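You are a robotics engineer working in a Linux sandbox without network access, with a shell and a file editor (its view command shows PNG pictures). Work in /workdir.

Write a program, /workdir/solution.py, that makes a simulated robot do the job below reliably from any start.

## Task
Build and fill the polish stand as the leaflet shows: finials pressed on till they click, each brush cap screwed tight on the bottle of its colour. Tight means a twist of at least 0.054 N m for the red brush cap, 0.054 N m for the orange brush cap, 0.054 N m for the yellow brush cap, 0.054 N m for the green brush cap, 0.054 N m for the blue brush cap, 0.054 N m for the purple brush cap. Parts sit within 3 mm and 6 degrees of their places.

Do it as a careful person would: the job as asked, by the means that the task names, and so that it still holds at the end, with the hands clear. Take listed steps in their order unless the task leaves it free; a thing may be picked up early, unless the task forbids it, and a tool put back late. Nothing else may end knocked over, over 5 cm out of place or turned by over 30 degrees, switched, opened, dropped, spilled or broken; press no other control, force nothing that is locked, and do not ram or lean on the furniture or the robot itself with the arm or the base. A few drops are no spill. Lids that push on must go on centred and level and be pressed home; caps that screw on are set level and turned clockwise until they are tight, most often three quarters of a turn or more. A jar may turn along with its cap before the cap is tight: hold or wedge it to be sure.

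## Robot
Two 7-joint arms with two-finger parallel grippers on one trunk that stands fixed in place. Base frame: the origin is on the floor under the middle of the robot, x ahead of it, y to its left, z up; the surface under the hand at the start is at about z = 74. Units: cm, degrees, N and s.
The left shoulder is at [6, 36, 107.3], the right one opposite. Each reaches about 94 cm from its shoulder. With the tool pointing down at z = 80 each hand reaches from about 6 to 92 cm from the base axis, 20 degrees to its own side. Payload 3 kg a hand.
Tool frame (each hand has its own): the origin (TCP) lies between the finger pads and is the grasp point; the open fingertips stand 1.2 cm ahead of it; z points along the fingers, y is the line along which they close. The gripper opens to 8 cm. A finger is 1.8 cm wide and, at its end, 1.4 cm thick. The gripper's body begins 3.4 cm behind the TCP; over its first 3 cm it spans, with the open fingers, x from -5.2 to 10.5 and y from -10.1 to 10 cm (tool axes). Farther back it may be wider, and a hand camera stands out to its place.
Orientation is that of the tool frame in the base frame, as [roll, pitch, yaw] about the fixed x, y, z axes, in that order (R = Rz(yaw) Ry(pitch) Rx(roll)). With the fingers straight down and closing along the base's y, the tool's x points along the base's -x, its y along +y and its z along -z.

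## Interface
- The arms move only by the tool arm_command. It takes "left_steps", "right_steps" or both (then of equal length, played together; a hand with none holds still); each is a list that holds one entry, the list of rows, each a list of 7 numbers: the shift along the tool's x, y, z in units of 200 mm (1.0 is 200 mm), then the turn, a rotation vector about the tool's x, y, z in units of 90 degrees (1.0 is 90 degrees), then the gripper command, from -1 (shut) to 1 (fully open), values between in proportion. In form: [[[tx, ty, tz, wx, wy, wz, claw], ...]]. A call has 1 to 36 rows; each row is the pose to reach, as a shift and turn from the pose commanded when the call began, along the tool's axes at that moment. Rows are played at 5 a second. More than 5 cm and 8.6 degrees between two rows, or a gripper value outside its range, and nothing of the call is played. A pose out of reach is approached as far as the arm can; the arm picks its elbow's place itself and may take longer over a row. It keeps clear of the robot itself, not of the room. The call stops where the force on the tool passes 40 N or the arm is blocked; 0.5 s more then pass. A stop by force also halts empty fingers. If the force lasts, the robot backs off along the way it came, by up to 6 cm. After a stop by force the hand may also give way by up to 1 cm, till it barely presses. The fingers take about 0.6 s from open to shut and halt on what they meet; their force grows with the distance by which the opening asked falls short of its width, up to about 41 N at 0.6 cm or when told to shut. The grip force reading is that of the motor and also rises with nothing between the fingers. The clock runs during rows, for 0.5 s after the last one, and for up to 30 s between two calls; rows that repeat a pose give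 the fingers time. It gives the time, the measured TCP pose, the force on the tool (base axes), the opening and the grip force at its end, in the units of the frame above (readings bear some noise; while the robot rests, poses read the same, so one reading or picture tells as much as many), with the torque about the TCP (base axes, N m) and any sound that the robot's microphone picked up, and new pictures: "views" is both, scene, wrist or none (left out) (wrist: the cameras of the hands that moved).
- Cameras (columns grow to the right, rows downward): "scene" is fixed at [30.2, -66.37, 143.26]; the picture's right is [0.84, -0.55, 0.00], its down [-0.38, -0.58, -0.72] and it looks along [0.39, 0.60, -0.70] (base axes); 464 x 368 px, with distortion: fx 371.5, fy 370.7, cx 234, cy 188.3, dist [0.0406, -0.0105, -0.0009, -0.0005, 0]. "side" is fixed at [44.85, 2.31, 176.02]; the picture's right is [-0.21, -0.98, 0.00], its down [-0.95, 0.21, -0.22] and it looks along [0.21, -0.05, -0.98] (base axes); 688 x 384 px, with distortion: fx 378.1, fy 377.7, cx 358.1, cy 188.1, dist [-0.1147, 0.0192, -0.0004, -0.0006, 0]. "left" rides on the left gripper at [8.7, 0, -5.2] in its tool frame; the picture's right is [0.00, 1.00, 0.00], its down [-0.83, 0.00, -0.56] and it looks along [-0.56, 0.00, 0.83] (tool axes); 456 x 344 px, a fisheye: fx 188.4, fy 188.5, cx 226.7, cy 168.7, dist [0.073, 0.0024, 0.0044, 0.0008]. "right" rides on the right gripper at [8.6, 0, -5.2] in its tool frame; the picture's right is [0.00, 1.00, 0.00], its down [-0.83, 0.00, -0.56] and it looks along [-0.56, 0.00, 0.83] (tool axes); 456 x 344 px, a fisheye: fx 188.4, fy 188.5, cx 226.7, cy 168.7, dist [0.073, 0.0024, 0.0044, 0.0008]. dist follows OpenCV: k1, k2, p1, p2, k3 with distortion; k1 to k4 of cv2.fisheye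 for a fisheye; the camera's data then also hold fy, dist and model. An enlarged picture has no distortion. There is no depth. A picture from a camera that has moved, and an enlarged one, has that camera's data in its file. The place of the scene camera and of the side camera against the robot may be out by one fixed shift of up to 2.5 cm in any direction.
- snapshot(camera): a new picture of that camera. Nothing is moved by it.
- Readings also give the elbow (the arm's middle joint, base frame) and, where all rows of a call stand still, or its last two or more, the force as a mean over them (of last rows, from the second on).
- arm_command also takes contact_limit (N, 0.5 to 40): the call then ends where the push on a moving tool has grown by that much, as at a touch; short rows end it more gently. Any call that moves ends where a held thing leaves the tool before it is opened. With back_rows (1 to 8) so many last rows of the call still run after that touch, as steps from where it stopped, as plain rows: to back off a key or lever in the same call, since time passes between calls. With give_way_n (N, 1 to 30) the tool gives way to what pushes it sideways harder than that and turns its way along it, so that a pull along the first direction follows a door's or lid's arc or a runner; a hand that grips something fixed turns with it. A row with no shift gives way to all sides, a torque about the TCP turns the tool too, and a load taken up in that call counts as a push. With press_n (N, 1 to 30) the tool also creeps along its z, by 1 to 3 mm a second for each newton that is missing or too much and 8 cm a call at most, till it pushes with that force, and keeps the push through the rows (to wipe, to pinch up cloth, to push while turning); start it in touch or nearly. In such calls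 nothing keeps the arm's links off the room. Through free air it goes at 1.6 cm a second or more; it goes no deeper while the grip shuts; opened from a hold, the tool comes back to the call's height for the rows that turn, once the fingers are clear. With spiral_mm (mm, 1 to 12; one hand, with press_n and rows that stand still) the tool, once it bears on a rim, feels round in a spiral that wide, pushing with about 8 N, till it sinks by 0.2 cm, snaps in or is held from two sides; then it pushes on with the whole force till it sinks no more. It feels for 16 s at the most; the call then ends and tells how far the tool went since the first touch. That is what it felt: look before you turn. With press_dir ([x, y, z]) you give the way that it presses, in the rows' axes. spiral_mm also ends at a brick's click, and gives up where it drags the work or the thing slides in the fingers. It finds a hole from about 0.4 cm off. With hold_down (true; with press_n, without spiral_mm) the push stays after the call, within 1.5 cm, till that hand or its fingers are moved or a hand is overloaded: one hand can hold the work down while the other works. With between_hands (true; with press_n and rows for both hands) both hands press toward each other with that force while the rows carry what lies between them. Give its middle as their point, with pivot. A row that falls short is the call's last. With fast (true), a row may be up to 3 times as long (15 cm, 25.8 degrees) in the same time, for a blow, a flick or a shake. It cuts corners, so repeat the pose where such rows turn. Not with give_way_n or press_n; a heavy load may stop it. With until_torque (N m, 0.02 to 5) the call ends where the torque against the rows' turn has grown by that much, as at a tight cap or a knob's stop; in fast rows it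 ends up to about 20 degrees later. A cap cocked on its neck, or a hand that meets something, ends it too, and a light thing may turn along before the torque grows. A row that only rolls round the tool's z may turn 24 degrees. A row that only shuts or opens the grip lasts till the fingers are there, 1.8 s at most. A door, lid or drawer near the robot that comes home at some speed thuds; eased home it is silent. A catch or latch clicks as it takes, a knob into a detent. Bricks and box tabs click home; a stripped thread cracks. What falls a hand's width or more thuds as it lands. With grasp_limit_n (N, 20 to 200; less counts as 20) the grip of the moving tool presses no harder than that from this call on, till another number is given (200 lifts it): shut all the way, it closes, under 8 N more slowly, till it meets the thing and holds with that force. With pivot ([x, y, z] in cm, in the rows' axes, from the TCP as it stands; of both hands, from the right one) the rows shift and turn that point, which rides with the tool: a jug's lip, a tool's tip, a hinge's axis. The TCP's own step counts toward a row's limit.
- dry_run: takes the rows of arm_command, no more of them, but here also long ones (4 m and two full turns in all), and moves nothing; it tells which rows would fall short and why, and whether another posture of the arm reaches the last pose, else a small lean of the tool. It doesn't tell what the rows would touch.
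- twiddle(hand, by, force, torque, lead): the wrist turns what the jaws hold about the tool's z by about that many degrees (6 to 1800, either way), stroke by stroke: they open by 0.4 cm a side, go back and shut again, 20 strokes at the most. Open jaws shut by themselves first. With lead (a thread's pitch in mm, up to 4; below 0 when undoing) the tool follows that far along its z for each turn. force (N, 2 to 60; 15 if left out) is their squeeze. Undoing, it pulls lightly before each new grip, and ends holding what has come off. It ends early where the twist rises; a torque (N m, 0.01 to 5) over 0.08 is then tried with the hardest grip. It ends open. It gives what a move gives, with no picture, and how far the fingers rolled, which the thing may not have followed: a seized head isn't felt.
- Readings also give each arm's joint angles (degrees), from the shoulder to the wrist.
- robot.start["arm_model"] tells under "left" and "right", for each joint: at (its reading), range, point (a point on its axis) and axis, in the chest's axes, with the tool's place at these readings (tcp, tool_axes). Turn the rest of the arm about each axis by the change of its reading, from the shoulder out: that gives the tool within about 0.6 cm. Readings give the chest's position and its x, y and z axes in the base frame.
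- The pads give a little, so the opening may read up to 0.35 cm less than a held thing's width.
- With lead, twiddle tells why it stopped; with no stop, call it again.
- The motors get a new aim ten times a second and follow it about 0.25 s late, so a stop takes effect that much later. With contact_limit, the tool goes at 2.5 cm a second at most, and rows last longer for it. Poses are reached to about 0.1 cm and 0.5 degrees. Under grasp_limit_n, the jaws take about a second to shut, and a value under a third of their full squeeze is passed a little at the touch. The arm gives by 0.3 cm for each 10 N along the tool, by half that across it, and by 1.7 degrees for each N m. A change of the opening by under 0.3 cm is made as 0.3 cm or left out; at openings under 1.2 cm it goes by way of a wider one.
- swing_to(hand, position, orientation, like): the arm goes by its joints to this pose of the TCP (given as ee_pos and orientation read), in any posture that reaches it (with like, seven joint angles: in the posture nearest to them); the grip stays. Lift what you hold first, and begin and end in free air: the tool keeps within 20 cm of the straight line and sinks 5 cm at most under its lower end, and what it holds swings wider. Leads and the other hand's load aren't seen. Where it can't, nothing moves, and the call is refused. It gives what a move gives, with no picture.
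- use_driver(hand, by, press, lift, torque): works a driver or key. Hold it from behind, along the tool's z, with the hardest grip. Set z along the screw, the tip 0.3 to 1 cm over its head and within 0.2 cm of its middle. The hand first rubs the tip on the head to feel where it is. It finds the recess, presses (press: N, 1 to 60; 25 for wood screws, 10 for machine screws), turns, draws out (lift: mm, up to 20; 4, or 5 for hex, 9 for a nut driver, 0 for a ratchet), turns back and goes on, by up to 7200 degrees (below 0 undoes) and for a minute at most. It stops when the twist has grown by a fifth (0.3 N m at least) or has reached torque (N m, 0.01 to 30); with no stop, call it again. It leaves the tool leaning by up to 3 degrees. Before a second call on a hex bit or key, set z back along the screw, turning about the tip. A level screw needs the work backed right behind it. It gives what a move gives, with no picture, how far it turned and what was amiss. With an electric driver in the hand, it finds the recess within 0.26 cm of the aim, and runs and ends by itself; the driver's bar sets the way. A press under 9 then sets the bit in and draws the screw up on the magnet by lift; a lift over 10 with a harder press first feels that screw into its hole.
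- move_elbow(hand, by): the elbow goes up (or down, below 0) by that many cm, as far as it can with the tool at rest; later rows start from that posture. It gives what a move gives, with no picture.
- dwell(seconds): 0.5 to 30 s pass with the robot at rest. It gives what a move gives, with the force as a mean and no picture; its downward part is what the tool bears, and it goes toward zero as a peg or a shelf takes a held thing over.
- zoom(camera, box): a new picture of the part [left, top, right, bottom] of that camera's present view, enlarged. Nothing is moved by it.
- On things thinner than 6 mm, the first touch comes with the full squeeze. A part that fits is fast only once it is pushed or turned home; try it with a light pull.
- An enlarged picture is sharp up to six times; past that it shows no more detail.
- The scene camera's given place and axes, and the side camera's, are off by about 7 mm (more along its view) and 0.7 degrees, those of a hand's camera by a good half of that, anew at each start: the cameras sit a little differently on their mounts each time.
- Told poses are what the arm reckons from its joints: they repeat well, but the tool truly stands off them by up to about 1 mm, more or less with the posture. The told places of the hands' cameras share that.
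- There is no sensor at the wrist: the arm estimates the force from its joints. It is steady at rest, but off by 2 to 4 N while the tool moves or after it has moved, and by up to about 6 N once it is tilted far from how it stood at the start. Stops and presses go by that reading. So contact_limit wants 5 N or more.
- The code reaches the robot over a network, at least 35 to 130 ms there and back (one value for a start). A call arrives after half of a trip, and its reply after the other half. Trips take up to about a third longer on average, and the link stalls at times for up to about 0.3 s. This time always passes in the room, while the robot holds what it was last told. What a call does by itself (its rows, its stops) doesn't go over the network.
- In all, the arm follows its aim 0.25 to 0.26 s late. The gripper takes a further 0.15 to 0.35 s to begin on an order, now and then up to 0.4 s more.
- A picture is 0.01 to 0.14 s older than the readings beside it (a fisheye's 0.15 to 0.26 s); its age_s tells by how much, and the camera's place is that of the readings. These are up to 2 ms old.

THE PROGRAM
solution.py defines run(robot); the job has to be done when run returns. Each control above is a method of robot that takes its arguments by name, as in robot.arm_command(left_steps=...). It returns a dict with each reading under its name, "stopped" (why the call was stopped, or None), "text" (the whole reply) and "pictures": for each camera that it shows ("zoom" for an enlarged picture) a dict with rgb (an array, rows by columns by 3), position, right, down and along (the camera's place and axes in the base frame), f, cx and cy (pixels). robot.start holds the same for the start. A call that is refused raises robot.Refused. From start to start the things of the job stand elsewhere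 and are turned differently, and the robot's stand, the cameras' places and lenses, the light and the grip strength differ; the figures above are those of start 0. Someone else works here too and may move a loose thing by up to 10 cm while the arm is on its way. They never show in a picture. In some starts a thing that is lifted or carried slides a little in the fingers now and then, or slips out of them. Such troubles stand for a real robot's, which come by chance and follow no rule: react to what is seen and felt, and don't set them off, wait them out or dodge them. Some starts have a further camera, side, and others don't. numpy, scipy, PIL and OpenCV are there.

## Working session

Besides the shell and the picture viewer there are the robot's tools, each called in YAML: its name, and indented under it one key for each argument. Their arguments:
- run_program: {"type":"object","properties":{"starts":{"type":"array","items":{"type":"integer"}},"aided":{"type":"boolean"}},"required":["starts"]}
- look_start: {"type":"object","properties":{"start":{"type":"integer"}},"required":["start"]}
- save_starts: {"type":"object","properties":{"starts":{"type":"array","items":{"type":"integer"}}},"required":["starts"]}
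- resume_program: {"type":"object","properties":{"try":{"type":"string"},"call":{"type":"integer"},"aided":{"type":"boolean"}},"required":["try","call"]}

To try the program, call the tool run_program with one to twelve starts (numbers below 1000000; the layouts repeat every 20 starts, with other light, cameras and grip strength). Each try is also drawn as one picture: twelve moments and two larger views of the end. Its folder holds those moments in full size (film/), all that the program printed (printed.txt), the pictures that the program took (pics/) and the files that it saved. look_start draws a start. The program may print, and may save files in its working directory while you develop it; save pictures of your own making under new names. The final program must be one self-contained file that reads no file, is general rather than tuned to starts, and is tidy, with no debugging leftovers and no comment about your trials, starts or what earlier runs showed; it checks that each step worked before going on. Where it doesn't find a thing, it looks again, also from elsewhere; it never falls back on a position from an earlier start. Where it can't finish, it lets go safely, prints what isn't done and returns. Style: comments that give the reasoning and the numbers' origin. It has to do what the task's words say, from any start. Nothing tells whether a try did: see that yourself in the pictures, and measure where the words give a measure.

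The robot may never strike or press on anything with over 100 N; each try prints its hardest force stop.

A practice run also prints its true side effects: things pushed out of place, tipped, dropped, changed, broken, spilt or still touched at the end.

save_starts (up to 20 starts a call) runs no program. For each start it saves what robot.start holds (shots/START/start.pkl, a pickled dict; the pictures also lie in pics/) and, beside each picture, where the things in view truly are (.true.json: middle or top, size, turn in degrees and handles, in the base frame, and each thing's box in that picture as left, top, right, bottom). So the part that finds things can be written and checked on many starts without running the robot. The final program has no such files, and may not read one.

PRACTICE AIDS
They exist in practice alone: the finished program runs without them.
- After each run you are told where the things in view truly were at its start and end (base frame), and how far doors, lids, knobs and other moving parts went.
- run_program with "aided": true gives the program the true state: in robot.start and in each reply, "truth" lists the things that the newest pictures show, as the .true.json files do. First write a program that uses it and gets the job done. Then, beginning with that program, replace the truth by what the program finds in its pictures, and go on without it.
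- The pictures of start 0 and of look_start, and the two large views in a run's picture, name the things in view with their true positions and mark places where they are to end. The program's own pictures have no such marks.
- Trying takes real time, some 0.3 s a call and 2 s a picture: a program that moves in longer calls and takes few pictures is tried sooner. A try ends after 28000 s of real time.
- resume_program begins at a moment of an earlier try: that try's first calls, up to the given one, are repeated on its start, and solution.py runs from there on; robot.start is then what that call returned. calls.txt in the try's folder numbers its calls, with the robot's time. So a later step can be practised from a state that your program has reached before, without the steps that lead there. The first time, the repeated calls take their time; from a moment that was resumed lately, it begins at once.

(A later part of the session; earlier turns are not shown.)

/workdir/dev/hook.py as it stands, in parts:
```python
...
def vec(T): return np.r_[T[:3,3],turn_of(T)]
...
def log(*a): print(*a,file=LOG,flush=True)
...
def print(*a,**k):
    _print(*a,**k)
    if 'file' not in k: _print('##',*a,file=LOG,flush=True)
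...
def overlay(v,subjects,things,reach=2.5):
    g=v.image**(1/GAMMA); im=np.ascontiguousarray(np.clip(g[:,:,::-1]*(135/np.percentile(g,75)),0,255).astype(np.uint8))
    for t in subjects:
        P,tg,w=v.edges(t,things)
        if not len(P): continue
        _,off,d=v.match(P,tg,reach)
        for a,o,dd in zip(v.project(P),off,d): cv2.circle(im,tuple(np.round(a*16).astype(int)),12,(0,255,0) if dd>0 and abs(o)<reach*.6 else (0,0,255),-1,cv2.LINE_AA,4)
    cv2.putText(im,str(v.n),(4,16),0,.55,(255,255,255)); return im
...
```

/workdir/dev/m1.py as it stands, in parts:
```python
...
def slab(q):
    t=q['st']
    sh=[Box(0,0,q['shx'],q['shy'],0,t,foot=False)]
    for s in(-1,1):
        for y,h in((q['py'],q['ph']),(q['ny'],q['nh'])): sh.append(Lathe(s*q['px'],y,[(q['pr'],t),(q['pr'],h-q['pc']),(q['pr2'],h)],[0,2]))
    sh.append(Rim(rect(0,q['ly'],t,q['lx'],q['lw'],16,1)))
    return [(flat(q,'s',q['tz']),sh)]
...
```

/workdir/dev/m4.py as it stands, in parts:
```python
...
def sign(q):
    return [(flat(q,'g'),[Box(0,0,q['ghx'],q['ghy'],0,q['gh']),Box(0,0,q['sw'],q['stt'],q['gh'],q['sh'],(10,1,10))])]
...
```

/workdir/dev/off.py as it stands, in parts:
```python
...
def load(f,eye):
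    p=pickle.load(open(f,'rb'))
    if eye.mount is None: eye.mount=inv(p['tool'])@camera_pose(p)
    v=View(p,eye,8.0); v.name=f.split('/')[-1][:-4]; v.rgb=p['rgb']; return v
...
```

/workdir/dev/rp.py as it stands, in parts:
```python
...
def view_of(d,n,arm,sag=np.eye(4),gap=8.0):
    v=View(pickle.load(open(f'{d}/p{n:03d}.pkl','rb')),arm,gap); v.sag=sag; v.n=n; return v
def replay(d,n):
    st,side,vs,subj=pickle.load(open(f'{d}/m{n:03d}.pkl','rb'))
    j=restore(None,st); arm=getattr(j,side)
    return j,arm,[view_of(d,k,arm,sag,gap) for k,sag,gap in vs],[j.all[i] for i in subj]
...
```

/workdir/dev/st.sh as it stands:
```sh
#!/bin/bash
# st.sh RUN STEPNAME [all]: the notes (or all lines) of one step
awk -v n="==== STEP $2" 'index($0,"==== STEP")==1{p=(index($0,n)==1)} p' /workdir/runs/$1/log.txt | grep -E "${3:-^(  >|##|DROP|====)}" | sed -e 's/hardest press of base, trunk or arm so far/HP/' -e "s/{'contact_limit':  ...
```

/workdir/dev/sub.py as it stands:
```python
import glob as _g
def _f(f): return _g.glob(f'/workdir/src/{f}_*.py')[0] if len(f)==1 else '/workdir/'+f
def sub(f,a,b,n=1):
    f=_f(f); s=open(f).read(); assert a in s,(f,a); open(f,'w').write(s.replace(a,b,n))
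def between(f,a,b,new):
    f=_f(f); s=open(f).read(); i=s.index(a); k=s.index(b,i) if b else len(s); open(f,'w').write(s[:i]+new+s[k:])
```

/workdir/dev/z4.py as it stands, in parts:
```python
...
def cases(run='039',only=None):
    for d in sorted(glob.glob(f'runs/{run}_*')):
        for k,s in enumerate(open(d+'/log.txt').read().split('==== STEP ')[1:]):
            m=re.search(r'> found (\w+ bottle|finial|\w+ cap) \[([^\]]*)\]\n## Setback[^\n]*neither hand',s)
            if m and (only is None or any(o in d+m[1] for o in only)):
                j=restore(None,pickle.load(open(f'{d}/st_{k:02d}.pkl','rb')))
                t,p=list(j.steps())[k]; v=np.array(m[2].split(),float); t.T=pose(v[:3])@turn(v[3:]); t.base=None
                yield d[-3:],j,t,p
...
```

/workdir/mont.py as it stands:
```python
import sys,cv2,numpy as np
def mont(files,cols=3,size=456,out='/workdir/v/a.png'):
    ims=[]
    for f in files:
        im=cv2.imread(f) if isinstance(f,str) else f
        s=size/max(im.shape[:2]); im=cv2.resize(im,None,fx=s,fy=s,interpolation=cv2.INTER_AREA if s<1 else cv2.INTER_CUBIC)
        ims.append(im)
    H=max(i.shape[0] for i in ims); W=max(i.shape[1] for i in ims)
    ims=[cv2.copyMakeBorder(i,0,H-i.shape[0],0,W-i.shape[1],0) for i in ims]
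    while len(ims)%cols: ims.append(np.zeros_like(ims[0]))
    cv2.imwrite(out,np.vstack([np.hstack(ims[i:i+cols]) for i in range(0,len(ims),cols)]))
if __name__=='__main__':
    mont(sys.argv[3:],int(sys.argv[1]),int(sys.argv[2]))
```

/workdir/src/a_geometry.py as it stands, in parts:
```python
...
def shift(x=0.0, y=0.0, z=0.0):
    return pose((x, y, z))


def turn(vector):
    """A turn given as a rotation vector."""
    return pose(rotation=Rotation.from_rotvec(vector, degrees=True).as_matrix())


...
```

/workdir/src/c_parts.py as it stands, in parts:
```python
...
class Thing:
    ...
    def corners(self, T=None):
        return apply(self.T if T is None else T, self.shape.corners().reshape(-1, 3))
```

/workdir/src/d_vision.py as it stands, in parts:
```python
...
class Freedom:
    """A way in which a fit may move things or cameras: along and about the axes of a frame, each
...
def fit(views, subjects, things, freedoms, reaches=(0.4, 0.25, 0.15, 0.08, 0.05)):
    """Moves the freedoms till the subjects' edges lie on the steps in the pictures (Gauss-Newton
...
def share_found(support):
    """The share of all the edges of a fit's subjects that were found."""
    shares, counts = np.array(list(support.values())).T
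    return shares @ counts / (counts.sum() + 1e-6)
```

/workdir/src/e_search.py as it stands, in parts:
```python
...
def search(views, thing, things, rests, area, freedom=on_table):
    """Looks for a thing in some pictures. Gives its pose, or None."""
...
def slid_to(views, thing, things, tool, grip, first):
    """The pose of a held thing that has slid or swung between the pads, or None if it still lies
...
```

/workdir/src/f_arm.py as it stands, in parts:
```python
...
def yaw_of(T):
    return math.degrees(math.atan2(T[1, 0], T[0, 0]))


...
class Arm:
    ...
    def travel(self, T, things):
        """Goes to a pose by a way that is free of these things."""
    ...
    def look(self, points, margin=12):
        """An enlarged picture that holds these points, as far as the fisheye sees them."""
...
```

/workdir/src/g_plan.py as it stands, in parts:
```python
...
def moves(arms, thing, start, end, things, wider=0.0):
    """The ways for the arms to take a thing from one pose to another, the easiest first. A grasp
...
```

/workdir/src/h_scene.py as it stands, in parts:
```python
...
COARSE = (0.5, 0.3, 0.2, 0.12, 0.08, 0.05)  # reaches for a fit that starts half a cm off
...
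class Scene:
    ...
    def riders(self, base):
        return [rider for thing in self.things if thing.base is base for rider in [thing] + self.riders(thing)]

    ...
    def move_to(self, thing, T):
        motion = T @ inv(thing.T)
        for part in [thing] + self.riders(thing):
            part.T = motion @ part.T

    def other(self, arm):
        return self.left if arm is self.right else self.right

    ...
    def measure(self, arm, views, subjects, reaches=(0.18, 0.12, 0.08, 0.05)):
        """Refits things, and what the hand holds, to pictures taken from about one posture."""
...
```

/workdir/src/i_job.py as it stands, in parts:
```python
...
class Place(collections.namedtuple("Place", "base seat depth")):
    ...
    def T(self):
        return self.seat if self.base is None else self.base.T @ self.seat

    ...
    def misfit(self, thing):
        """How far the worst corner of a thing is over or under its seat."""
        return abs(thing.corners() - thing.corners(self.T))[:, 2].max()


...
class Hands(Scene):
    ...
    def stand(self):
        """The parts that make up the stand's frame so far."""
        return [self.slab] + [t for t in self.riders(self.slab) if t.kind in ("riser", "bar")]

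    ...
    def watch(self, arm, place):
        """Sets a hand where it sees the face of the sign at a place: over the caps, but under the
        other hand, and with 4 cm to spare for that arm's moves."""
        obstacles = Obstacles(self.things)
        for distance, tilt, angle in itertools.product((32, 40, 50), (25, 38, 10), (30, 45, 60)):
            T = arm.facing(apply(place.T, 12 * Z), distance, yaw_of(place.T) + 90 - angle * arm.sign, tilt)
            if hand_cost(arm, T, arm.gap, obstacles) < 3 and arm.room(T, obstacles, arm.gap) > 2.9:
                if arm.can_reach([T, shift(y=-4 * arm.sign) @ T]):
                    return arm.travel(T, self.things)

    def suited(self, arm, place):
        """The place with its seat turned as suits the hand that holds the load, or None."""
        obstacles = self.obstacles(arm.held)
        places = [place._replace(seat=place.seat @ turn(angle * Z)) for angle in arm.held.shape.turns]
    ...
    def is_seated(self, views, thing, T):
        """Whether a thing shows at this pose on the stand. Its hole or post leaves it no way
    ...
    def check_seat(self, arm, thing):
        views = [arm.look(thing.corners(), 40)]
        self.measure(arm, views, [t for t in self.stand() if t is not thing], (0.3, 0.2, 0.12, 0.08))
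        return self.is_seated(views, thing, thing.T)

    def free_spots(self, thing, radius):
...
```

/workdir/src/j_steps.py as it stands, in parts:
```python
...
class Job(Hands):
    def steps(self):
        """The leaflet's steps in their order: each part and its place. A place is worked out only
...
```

View /workdir/v/a.png

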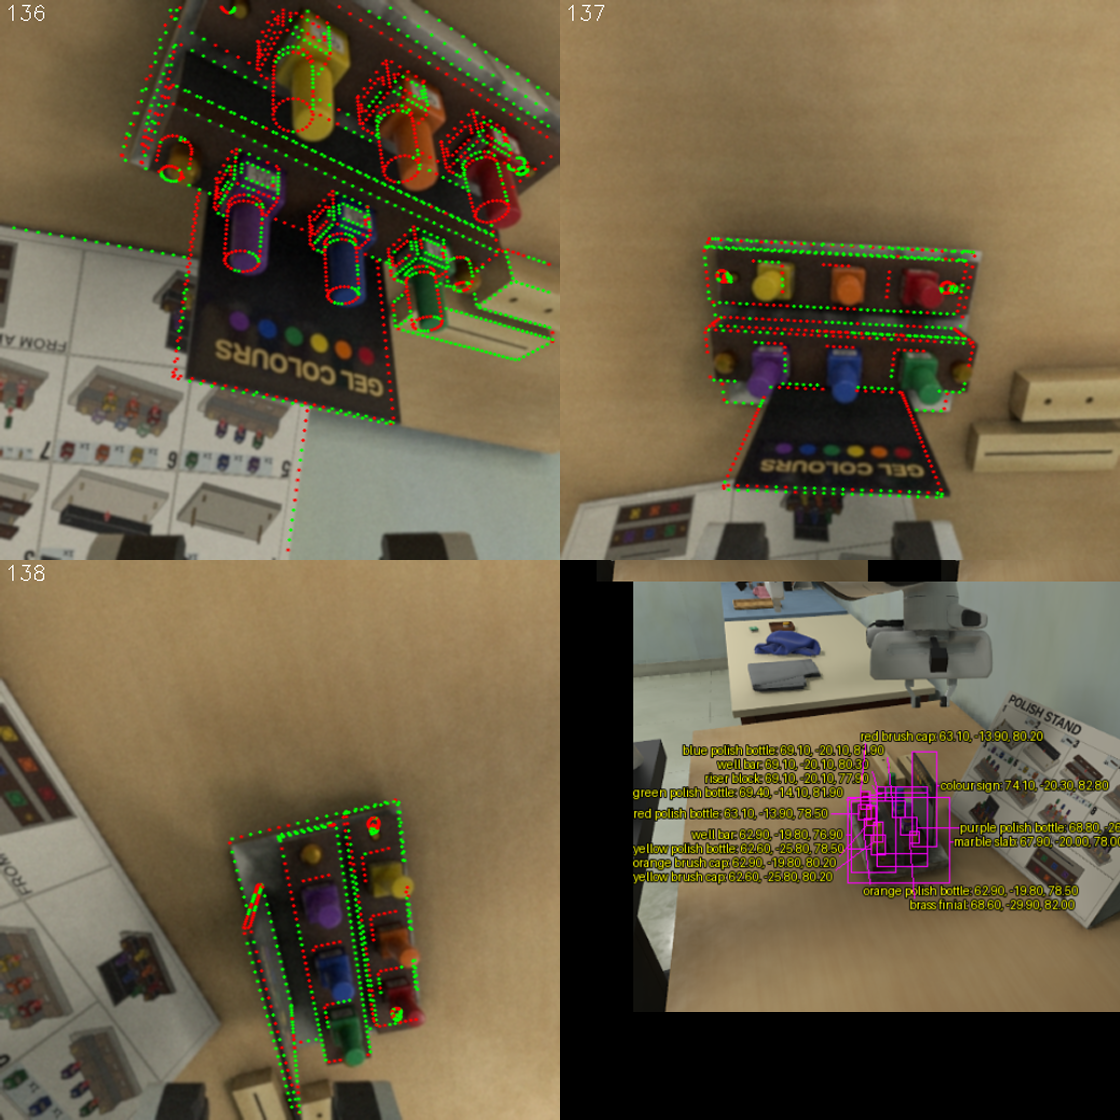

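```bash
cd /workdir && W=330 dev/st.sh 041_start162 sign "measure|^  >" | head -14; W=300 dev/st.sh 041_start162 "blue cap" "measure|seated"; cat > /tmp/v3.py <<'EOF'
exec(open('/workdir/dev/rp.py').read())
for d in sorted(glob.glob('runs/041_*'))+sorted(glob.glob('runs/037_*')):
    ps=[]
    for f in sorted(glob.glob(d+'/m*.pkl')):
        st=pickle.load(open(f,'rb'))[0]; T=st['things'][0][0]; ps.append(np.r_[T[:2,3],yaw_of(T)])
    ps=np.array(ps); m=np.median(ps,0); e=abs(ps-m); k=e[:,:2].max(1).argmax()
    print(d[-12:],m,'max dev',e.max(0),'at',k,'of',len(ps))
EOF
python3 /tmp/v3.py
```

```text
 > plan left 0 [ -6.25 0. 15.6 0. 120. -0. ] 1.62
 > resync [ 0.14 0.01 -0.17]
 > confirm sign 0.86 [-0.22 -0.17 -0. 0. 0. 0.41]
 measure [125] sag [-0.07 0.16 -0.05] sign 0.81/64 [ 0.06 0.07 -0.29]
 > in hand 0.53 132.00
 > slid? -115.54 73.59 0.89 [-0.12 -0.04 0.3 0.43 -0.09 0.1 ]
 measure [126, 127] sag [-0.16 0.14 -0.09] slab 0.90/50 [ 0.28 -0.01 0.03] riser 0.99/27 [ 0.27 -0.07 -0.01] well bar 0.93/14 [ 0.32 -0.04 0.03] well bar 0.56/98 [ 0.27 0.04 -0.03]
 measure [126, 127] sag [-0.18 0.13 -0.12] slab 0.90/50 [0.06 0.01 0.04] riser 0.99/27 [ 0.05 -0.01 0.02] well bar 0.73/11 [ 0.1 -0.02 0.06] well bar 0.54/98 [ 0.05 -0.01 0. ]
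 > peck 0 [ 0.13 0.14 1.01 0.26 0.09 -0.02] stopped in row 9 (left hand): the force 
 > peck -0.07 [-0.02 -0.05 -0.03 -0.15 -0. -0.09] None
 > level [-0.63 -0.11 0.49 -0.24 2. -0.19]
 > down [-0.6 -0.04 0.26 -0.29 1.19 -0.17]
 > in hand 0.79 120.20
 > slid? 18.72 31.28 0.84 [ 1.49 -0.02 0.79 0.74 -1.06 0.28]
 measure [118] sag [0.02 0.09 0.01] blue cap 0.95/44 [-0.01 0.03 0.03]
 measure [119] sag [0.06 0.09 0.02] blue cap 0.96/22 [-0.11 -0.03 0.31]
 measure [120, 121] sag [0.01 0.13 0.01] slab 1.00/48 [-0.11 -0.11 0.14] riser 0.95/29 [-0.12 -0.09 0.15] well bar 0.92/72 [ 0.04 -0.07 0.37] well bar 0.91/98 [-0.16 -0.07 -0.11] blue bottle 0.95/207 [-0.06 0.15 -0.23]
 measure [120, 121] sag [0.02 0.15 0.03] slab 1.00/48 [-0.01 -0.01 -0.01] riser 0.94/28 [-0. -0. -0.01] well bar 0.85/72 [ 0.03 -0.01 0.07] well bar 0.89/99 [-0. -0. -0.05] blue bottle 0.89/206 [-0.01 0. -0.03] blue cap 0.89/96 [ 0. 0.01 -0. -0.02 -0.23 0.01]
 measure [122] sag [0.06 0.03 0.03] slab 1.00/10 [-0.08 0.01 0.17] riser 1.00/10 [-0.07 0.01 0.12] well bar 0.75/16 [-0.06 -0.03 0.2 ] well bar 0.95/44 [-0.09 -0.02 0.21]
 > seated blue cap 0.97 [-0.02 -0. -0.02 -0.01 0. 0. ]
 measure [123] sag [0.06 0.04 0.07] blue cap 0.92/44 [-0.02 -0.01 -0.01]
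 measure [124] sag [0.11 0.04 0.01] slab 1.00/11 [ 0.21 0.02 -0.13] riser 0.92/11 [ 0.21 0.03 -0.12] well bar 0.33/6 [ 0.2 0.03 -0.13] well bar 0.97/46 [ 0.21 0.04 -0.13]
 > seated blue cap 0.96 [ 0.02 0.11 -0.03 -0.04 0.18 -0. ]
041_start160 [ 62.15  -4.81 -88.53] max dev [0.17 0.22 0.41] at 31 of 83
041_start161 [ 62.88 -17.1  -93.28] max dev [0.12 0.13 0.35] at 61 of 85
041_start162 [ 67.89 -20.11 -92.62] max dev [0.17 0.64 0.48] at 87 of 88
041_start163 [ 61.93 -17.43 -91.65] max dev [0.17 0.16 0.35] at 71 of 84
041_start164 [ 65.71 -17.09 -97.16] max dev [0.13 0.1  0.44] at 84 of 86
041_start165 [ 68.59 -19.38 -91.12] max dev [0.12 0.11 0.32] at 59 of 99
041_start166 [ 67.25 -16.99 -83.79] max dev [0.15 0.15 0.34] at 68 of 97
041_start167 [ 68.53 -18.03 -97.7 ] max dev [0.11 0.16 0.55] at 72 of 108
041_start168 [ 64.33 -27.95 -65.91] max dev [0.21 0.23 0.65] at 87 of 90
041_start169 [  62.83  -18.31 -108.48] max dev [0.28 0.12 0.33] at 54 of 83
041_start170 [ 66.75   1.46 -96.71] max dev [0.14 0.15 0.37] at 12 of 83
041_start171 [ 67.71 -17.24 -90.58] max dev [0.15 0.26 0.5 ] at 87 of 117
037_start112 [ 67.18 -18.55 -98.96] max dev [0.15 0.12 0.27] at 42 of 86
037_start113 [ 67.48 -17.52 -90.07] max dev [0.17 0.23 0.31] at 87 of 90
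037_start114 [ 64.08 -20.33 -89.51] max dev [0.2  0.37 0.29] at 84 of 86
037_start115 [ 61.04 -17.54 -84.11] max dev [0.18 0.16 0.32] at 52 of 88
037_start116 [ 64.52 -19.66 -80.2 ] max dev [0.15 0.1  0.21] at 82 of 88
037_start117 [ 63.26 -18.47 -82.99] max dev [0.1  0.06 0.11] at 8 of 26
037_start118 [  63.65  -17.09 -103.33] max dev [0.1  0.08 0.34] at 12 of 89
037_start119 [ 64.46 -17.45 -98.57] max dev [0.16 0.25 0.23] at 98 of 104
037_start120 [ 62.16  -4.95 -88.51] max dev [0.07 0.08 0.26] at 46 of 86
037_start122 [ 67.91 -20.   -92.55] max dev [0.15 0.11 0.5 ] at 82 of 86
037_start128 [ 64.12 -27.93 -66.19] max dev [0.11 0.18 0.52] at 55 of 89
037_start130 [ 66.71   1.49 -96.71] max dev [0.11 0.13 0.34] at 81 of 83
```

```bash
cd /workdir && cat > /tmp/v4.py <<'EOF'
exec(open('/workdir/dev/rp.py').read())
import re
note=lambda *a:0
part=int(sys.argv[1])
for d in (sorted(glob.glob('runs/041_*'))+sorted(glob.glob('runs/037_*')))[part::2]:
    ps=[pickle.load(open(f,'rb'))[0]['things'][0][0] for f in sorted(glob.glob(d+'/m*.pkl'))]
    ref=shift(*np.median([T[:3,3] for T in ps],0))@turn(np.median([yaw_of(T) for T in ps])*Z)
    s=open(d+'/log.txt').read().split('==== STEP ')[-1]
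    m=re.search(r'measure \[(\d+), (\d+)\]',s)
    if not m or not s.startswith('sign'): continue
    out=[]
    for var in (0,1):
        res=[]
        for off in (-0.4,0,0.4):
            j,arm,views,subj=replay(d,int(m[2])); j.move_to(j.slab,ref@shift(off))
            S=subj if var==0 else [j.slab]+j.riders(j.slab)
            t=time.time(); j.measure(arm,views,S,(0.5,0.3,0.2)); sup=j.measure(arm,views,S)
            res.append((inv(ref)@j.slab.T)[0,3])
        out.append('%s y %.2f sup %.2f %.1fs'%(np.round(res,2),(inv(ref)@j.slab.T)[1,3],share_found(sup),time.time()-t))
    print(d[-12:],*out,sep=' | ',flush=True)
EOF
python3 /tmp/v4.py 0 > /tmp/a.txt & python3 /tmp/v4.py 1; wait; cat /tmp/a.txt
```

```text
041_start161 | [-0.58  0.04  0.55] y -0.05 sup 0.62 0.2s | [-0.55  0.05  0.21] y -0.07 sup 0.82 2.6s
041_start163 | [-0.03 -0.02  0.13] y 0.01 sup 0.78 0.2s | [-0.03 -0.02  0.15] y 0.03 sup 0.75 1.7s
041_start165 | [-0.49  0.08  0.27] y 0.07 sup 0.73 0.2s | [-0.45  0.11  0.28] y 0.07 sup 0.73 1.4s
041_start167 | [-0.54  0.08  0.08] y 0.00 sup 0.89 0.3s | [-0.25  0.07  0.08] y 0.00 sup 0.79 2.2s
041_start169 | [-0.61  0.02  0.57] y -0.05 sup 0.65 0.2s | [-0.33  0.01  0.05] y -0.02 sup 0.84 1.9s
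041_start171 | [-0.49  0.09  0.09] y -0.03 sup 0.88 0.2s | [-0.3   0.08  0.21] y -0.02 sup 0.77 1.7s
037_start113 | [-0.19 -0.18  0.57] y -0.08 sup 0.58 0.2s | [-0.18 -0.17  0.57] y -0.09 sup 0.64 2.2s
037_start115 | [-0.16 -0.15  0.49] y -0.09 sup 0.67 0.3s | [-0.13 -0.13  0.49] y -0.07 sup 0.62 1.1s
037_start119 | [-0.17 -0.16  0.49] y 0.04 sup 0.68 0.3s | [-0.16 -0.14  0.48] y 0.03 sup 0.64 1.6s
037_start122 | [-0.48  0.02  0.53] y -0.10 sup 0.64 0.2s | [-0.1   0.03  0.17] y -0.11 sup 0.75 1.6s
037_start130 | [-0.09  0.1   0.36] y -0.19 sup 0.66 0.2s | [-0.12  0.1   0.21] y -0.08 sup 0.64 3.1s
041_start160 | [-0.03 -0.03  0.27] y -0.01 sup 0.56 0.2s | [-0.02 -0.01  0.15] y 0.02 sup 0.75 3.0s
041_start162 | [-0.41 -0.11  0.56] y -0.03 sup 0.73 0.3s | [-0.28 -0.23  0.25] y -0.04 sup 0.64 1.4s
041_start164 | [-0.63 -0.08  0.57] y 0.14 sup 0.56 0.3s | [-0.39 -0.07  0.58] y 0.13 sup 0.69 1.8s
041_start166 | [-0.07 -0.06  0.26] y 0.07 sup 0.84 0.2s | [-0.17 -0.04  0.08] y 0.04 sup 0.79 2.3s
041_start168 | [-0.28  0.01  0.52] y 0.03 sup 0.70 0.2s | [-0.14  0.01  0.49] y 0.04 sup 0.75 1.7s
041_start170 | [-0.09  0.06  0.15] y 0.00 sup 0.72 0.2s | [-0.09  0.06  0.16] y -0.00 sup 0.68 1.4s
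037_start112 | [-0.3   0.04  0.05] y 0.08 sup 0.91 0.3s | [-0.07  0.04  0.05] y 0.08 sup 0.80 2.0s
037_start114 | [-0.34  0.1   0.1 ] y 0.09 sup 0.91 0.2s | [-0.17  0.08  0.1 ] y 0.08 sup 0.82 1.3s
037_start116 | [-0.05 -0.04  0.59] y -0.05 sup 0.66 0.3s | [-0.05 -0.04  0.57] y -0.06 sup 0.75 1.6s
037_start118 | [-0.49 -0.09  0.57] y 0.04 sup 0.70 0.2s | [-0.31 -0.09  0.56] y 0.03 sup 0.70 1.9s
037_start120 | [-0.03  0.02  0.27] y 0.02 sup 0.60 0.2s | [-0.21  0.02  0.03] y 0.04 sup 0.78 2.8s
037_start128 | [-0.32 -0.01  0.61] y 0.00 sup 0.68 0.2s | [-0.18 -0.02  0.56] y 0.01 sup 0.73 0.8s
```

```bash
cd /workdir && cat > /tmp/v5.py <<'EOF'
exec(open('/workdir/dev/rp.py').read())
import re
note=lambda *a:0
part=int(sys.argv[1])
for d in (sorted(glob.glob('runs/041_*'))+sorted(glob.glob('runs/037_*')))[part::2]:
    ps=[pickle.load(open(f,'rb'))[0]['things'][0][0] for f in sorted(glob.glob(d+'/m*.pkl'))]
    ref=shift(*np.median([T[:3,3] for T in ps],0))@turn(np.median([yaw_of(T) for T in ps])*Z)
    s=open(d+'/log.txt').read().split('==== STEP ')[-1]
    m=re.search(r'measure \[(\d+)\][^\n]*\n  > seated sign ([\d.]+)',s)
    if not m: continue
    out=[]
    for var in (0,1):
        res=[]
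        for off in (-0.6,-0.3,0,0.3,0.6):
            j,arm,views,subj=replay(d,int(m[1])); j.move_to(j.slab,ref@shift(off))
            S=subj if var==0 else [j.slab]+[t for t in j.riders(j.slab) if t is not j.sign]
            t=time.time(); sup=j.measure(arm,views,S,(0.7,)+COARSE[:5])
            res.append((inv(ref)@j.slab.T)[0,3])
        out.append('%s y %.2f sup %.2f %.1fs'%(np.round(res,2),(inv(ref)@j.slab.T)[1,3],share_found(sup),time.time()-t))
    print(d[-12:],*out,sep=' | ',flush=True)
EOF
python3 /tmp/v5.py 0 > /tmp/a.txt & python3 /tmp/v5.py 1; wait; cat /tmp/a.txt
```

```text
041_start161 | [-0.49 -0.08 -0.08 -0.07  0.61] y -0.02 sup 0.49 0.1s | [-0.4  -0.08 -0.08 -0.08 -0.07] y -0.07 sup 0.84 2.1s
041_start163 | [-0.15  0.02  0.02  0.02  0.35] y -0.17 sup 0.52 0.1s | [-0.27  0.01  0.01  0.01  0.02] y -0.22 sup 0.84 1.1s
041_start165 | [-0.41 -0.05 -0.05 -0.04  0.46] y -0.02 sup 0.59 0.1s | [-0.26 -0.04 -0.04 -0.03  0.01] y -0.06 sup 0.81 0.9s
041_start169 | [-0.63 -0.05 -0.05 -0.04  0.52] y 0.12 sup 0.53 0.1s | [-0.25 -0.05 -0.05 -0.05 -0.04] y -0.00 sup 0.84 0.9s
037_start113 | [-0.72  0.06  0.06  0.06  0.61] y 0.01 sup 0.57 0.1s | [0.03 0.05 0.05 0.05 0.06] y -0.03 sup 0.87 1.3s
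037_start115 | [-0.64  0.12  0.12  0.12  0.32] y -0.07 sup 0.57 0.2s | [0.03 0.11 0.11 0.11 0.11] y -0.05 sup 0.81 0.9s
037_start119 | [-0.76  0.06  0.06  0.06  0.53] y 0.02 sup 0.61 0.2s | [-0.12  0.05  0.05  0.05  0.23] y -0.08 sup 0.68 0.6s
037_start122 | [-0.75  0.03  0.03  0.03  0.63] y -0.03 sup 0.49 0.2s | [0.02 0.02 0.02 0.03 0.13] y -0.05 sup 0.77 1.3s
037_start130 | [-0.67 -0.   -0.   -0.    0.4 ] y -0.00 sup 0.60 0.2s | [-0.02 -0.01 -0.   -0.    0.05] y 0.02 sup 0.84 1.1s
041_start160 | [-0.41  0.18  0.19  0.19  0.19] y -0.16 sup 0.65 0.1s | [0.06 0.18 0.18 0.18 0.18] y -0.18 sup 0.79 1.0s
041_start162 | [-0.7  -0.01  0.01  0.04  0.59] y 0.05 sup 0.51 0.1s | [-0.13  0.01  0.01  0.01  0.31] y 0.04 sup 0.61 1.0s
041_start164 | [-0.73  0.01  0.01  0.01  0.67] y -0.05 sup 0.54 0.1s | [-0.09  0.01  0.01  0.01  0.26] y -0.06 sup 0.81 0.8s
041_start166 | [-0.57  0.03  0.03  0.03  0.06] y -0.05 sup 0.79 0.1s | [0.   0.02 0.02 0.02 0.04] y -0.08 sup 0.84 1.2s
041_start168 | [-0.22 -0.11 -0.11 -0.11  0.4 ] y -0.09 sup 0.53 0.1s | [-0.34 -0.12 -0.12 -0.12 -0.11] y -0.21 sup 0.84 1.0s
041_start170 | [-0.55 -0.03 -0.03 -0.03  0.59] y 0.06 sup 0.44 0.1s | [-0.04 -0.03 -0.03 -0.03  0.02] y 0.05 sup 0.77 1.7s
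037_start112 | [-0.49 -0.01 -0.01 -0.01  0.22] y 0.07 sup 0.73 0.2s | [-0.35 -0.01 -0.01 -0.01 -0.01] y -0.10 sup 0.89 1.0s
037_start114 | [-0.55 -0.04 -0.04 -0.04  0.34] y -0.08 sup 0.61 0.1s | [-0.25 -0.04 -0.04 -0.04 -0.03] y -0.16 sup 0.87 2.0s
037_start116 | [-0.65  0.04  0.04  0.04  0.16] y -0.00 sup 0.81 0.1s | [-0.09  0.03  0.03  0.03  0.13] y -0.01 sup 0.86 1.6s
037_start118 | [-0.78  0.02  0.03  0.03  0.71] y -0.15 sup 0.53 0.1s | [-0.04  0.03  0.03  0.03  0.17] y -0.10 sup 0.79 0.4s
037_start120 | [-0.61 -0.   -0.    0.    0.08] y 0.03 sup 0.69 0.1s | [-0.01 -0.    0.    0.    0.02] y -0.02 sup 0.83 0.5s
037_start128 | [-0.26  0.    0.    0.    0.22] y 0.12 sup 0.67 0.1s | [-0.21 -0.01 -0.01 -0.01 -0.  ] y -0.02 sup 0.88 0.4s
```

```bash
cd /workdir && cat > /tmp/e3.py <<'EOF'
exec(open('/workdir/dev/sub.py').read())
sub('i','''        """Sets a hand where it sees the face of the sign at a place: over the caps, but under the
        other hand, and with 4 cm to spare for that arm's moves."""''','''        """Sets a hand where it sees the face of the sign at a place: over the caps, but under the
        other hand, and with 4 cm to spare for that arm's moves. From there it measures the base,
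        whose ends show badly to a hand that looks along the sign."""''')
sub('i','''                    return arm.travel(T, self.things)
''','''                    arm.travel(T, self.things)
                    parts = [t for t in [place.base] + self.riders(place.base) if t is not self.sign]
                    self.measure(arm, [arm.look(place.base.corners(), 30)], parts, COARSE)
                    return
''')
sub('i','''        views = [arm.look(thing.corners(), 40)]
        self.measure(arm, views, [t for t in self.stand() if t is not thing], (0.3, 0.2, 0.12, 0.08))
        return self.is_seated(views, thing, thing.T)
''','''        views, known = [arm.look(thing.corners(), 40)], self.slab.T
        self.measure(arm, views, [t for t in self.stand() if t is not thing], (0.3, 0.2, 0.12, 0.08))
        seated = self.is_seated(views, thing, thing.T)
        self.move_to(self.slab, known)  # such a close look shows too little of the stand to go by
        return seated
''')
EOF
python3 /tmp/e3.py; cat > /tmp/v6.py <<'EOF'
exec(open('/workdir/dev/rp.py').read())
import re
R=[]; note=lambda *a: R.append(a)
part=int(sys.argv[1])
for d in sorted(glob.glob('runs/041_*'))[part::2]:
    s=open(d+'/log.txt').read().split('==== STEP ')[-1]
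    n=int(re.search(r'measure \[(\d+), (\d+)\]',s)[2])
    j,arm,views,subj=replay(d,n); j.measure(arm,views,subj)
    place=list(j.steps())[-1][1]
    vs=[view_of(d,n+2,arm,arm.sag,0.4),view_of(d,n+3,j.other(arm),j.other(arm).sag,2.4)]
    tool=vs[0].tool; things=j.things+[types.SimpleNamespace(T=tool,shape=vs[0].hand)]
    t=time.time(); T=slid_to(vs,j.sign,things,tool,arm.grip,arm.grip); j.sign.T=tool@arm.grip if T is None else T
    print(d[-3:],R[-2][1:2],np.round(R[-1][1:4],2),R[-1][4],T is not None,'misfit %.2f'%place.misfit(j.sign),'%.0fs'%(time.time()-t),flush=True)
EOF
python3 /tmp/v6.py 0 > /tmp/a.txt & python3 /tmp/v6.py 1; wait; cat /tmp/a.txt
```

```text
161 (np.float64(0.4314550042052145),) [-152.12   41.03    0.84] [-0.3   0.03  0.09 -0.44 -1.81 -0.75] True misfit 0.13 8s
163 (np.float64(0.6861747243426634),) [-31.19  34.75   0.82] [ 0.02 -0.02 -0.15  0.66 -1.75  0.45] True misfit 0.20 14s
165 (np.float64(0.6290322580645162),) [-51.95 -13.47   0.73] [ 0.17 -0.02  0.13  0.92 -1.07  0.82] False misfit 0.45 8s
167 (np.float64(0.7632013201320133),) [ 5.71 15.87  0.79] [-0.81 -0.04 -0.59  0.01 -1.15  0.1 ] False misfit 0.45 8s
169 (np.float64(0.5566583953680728),) [-93.9   59.68   0.87] [ 0.08  0.   -0.07 -0.36 -2.49 -0.41] True misfit 0.11 5s
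171 (np.float64(0.40270727580372256),) [-164.43   16.57    0.79] [-0.18  0.01  0.32 -0.19 -2.16  0.02] True misfit 0.09 8s
160 (np.float64(0.5404376784015223),) [-88.56  41.2    0.85] [-0.02 -0.01  0.14 -0.19 -2.32 -0.73] True misfit 0.20 8s
162 (np.float64(0.5397631133671742),) [-100.15   37.4     0.83] [ 0.16 -0.02  0.28  0.12 -0.59 -0.02] True misfit 0.08 10s
164 (np.float64(0.8367514356029532),) [41.65 57.05  0.87] [ 0.12  0.01  0.09 -0.62 -1.11 -0.47] False misfit 0.37 8s
166 (np.float64(0.8340113913751017),) [40.14 41.77  0.84] [ 0.17  0.04 -0.14 -0.09 -1.91 -0.18] False misfit 0.50 8s
168 (np.float64(0.6858080393765381),) [-31.78  47.34   0.85] [ 0.01 -0.04  0.13  0.58 -1.32  0.56] True misfit 0.26 8s
170 (np.float64(0.48628691983122363),) [-100.75   47.81    0.88] [ 0.15  0.02  0.18 -0.13  2.18  0.34] True misfit 0.13 8s
```

```bash
cd /workdir && cat > /tmp/v7.py <<'EOF'
exec(open('/workdir/dev/rp.py').read())
import re
R=[]; note=lambda *a: R.append(a)
ims=[]
for d in ('runs/041_start165','runs/041_start167'):
    s=open(d+'/log.txt').read().split('==== STEP ')[-1]
    n=int(re.search(r'measure \[(\d+), (\d+)\]',s)[2])
    j,arm,views,subj=replay(d,n); j.measure(arm,views,subj)
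    place=list(j.steps())[-1][1]
    vs=[view_of(d,n+2,arm,arm.sag,0.4),view_of(d,n+3,j.other(arm),j.other(arm).sag,2.4)]
    tool=vs[0].tool; things=j.things+[types.SimpleNamespace(T=tool,shape=vs[0].hand)]
    j.sign.T=place.T
    print(fit(vs,[j.sign],things,[Freedom(tool, (0.3, 0.05, 0.3, 0.4, 4, 0.4), [j.sign])],(0.25,0.18,0.12,0.08)),vec(inv(place.T)@j.sign.T))
    for v in vs:
        print(fit([v],[j.sign],things,[Freedom(tool, (0,)*6, [j.sign])],(0.08,)))
        ims.append(overlay(v,[j.sign],things))
mont(ims,2,640)
EOF
python3 /tmp/v7.py
```

```text
{<__main__.Thing object at 0x7fe4e4c9e710>: (np.float64(0.6593927893738142), np.float64(105.39999999999998))} [ 0.16  0.2  -0.24 -0.11 -0.47 -0.6 ]
{<__main__.Thing object at 0x7fe4e4c9e710>: (np.float64(0.41797752808988786), np.float64(44.49999999999998))}
{<__main__.Thing object at 0x7fe4e4c9e710>: (np.float64(0.8110014104372356), np.float64(70.89999999999999))}
{<__main__.Thing object at 0x7fe4e4994150>: (np.float64(0.7772277227722774), np.float64(121.19999999999999))} [ 0.1   0.06 -0.16 -0.36 -0.12 -0.44]
{<__main__.Thing object at 0x7fe4e4994150>: (np.float64(0.84), np.float64(50.0))}
{<__main__.Thing object at 0x7fe4e4994150>: (np.float64(0.7331460674157305), np.float64(71.19999999999999))}
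```

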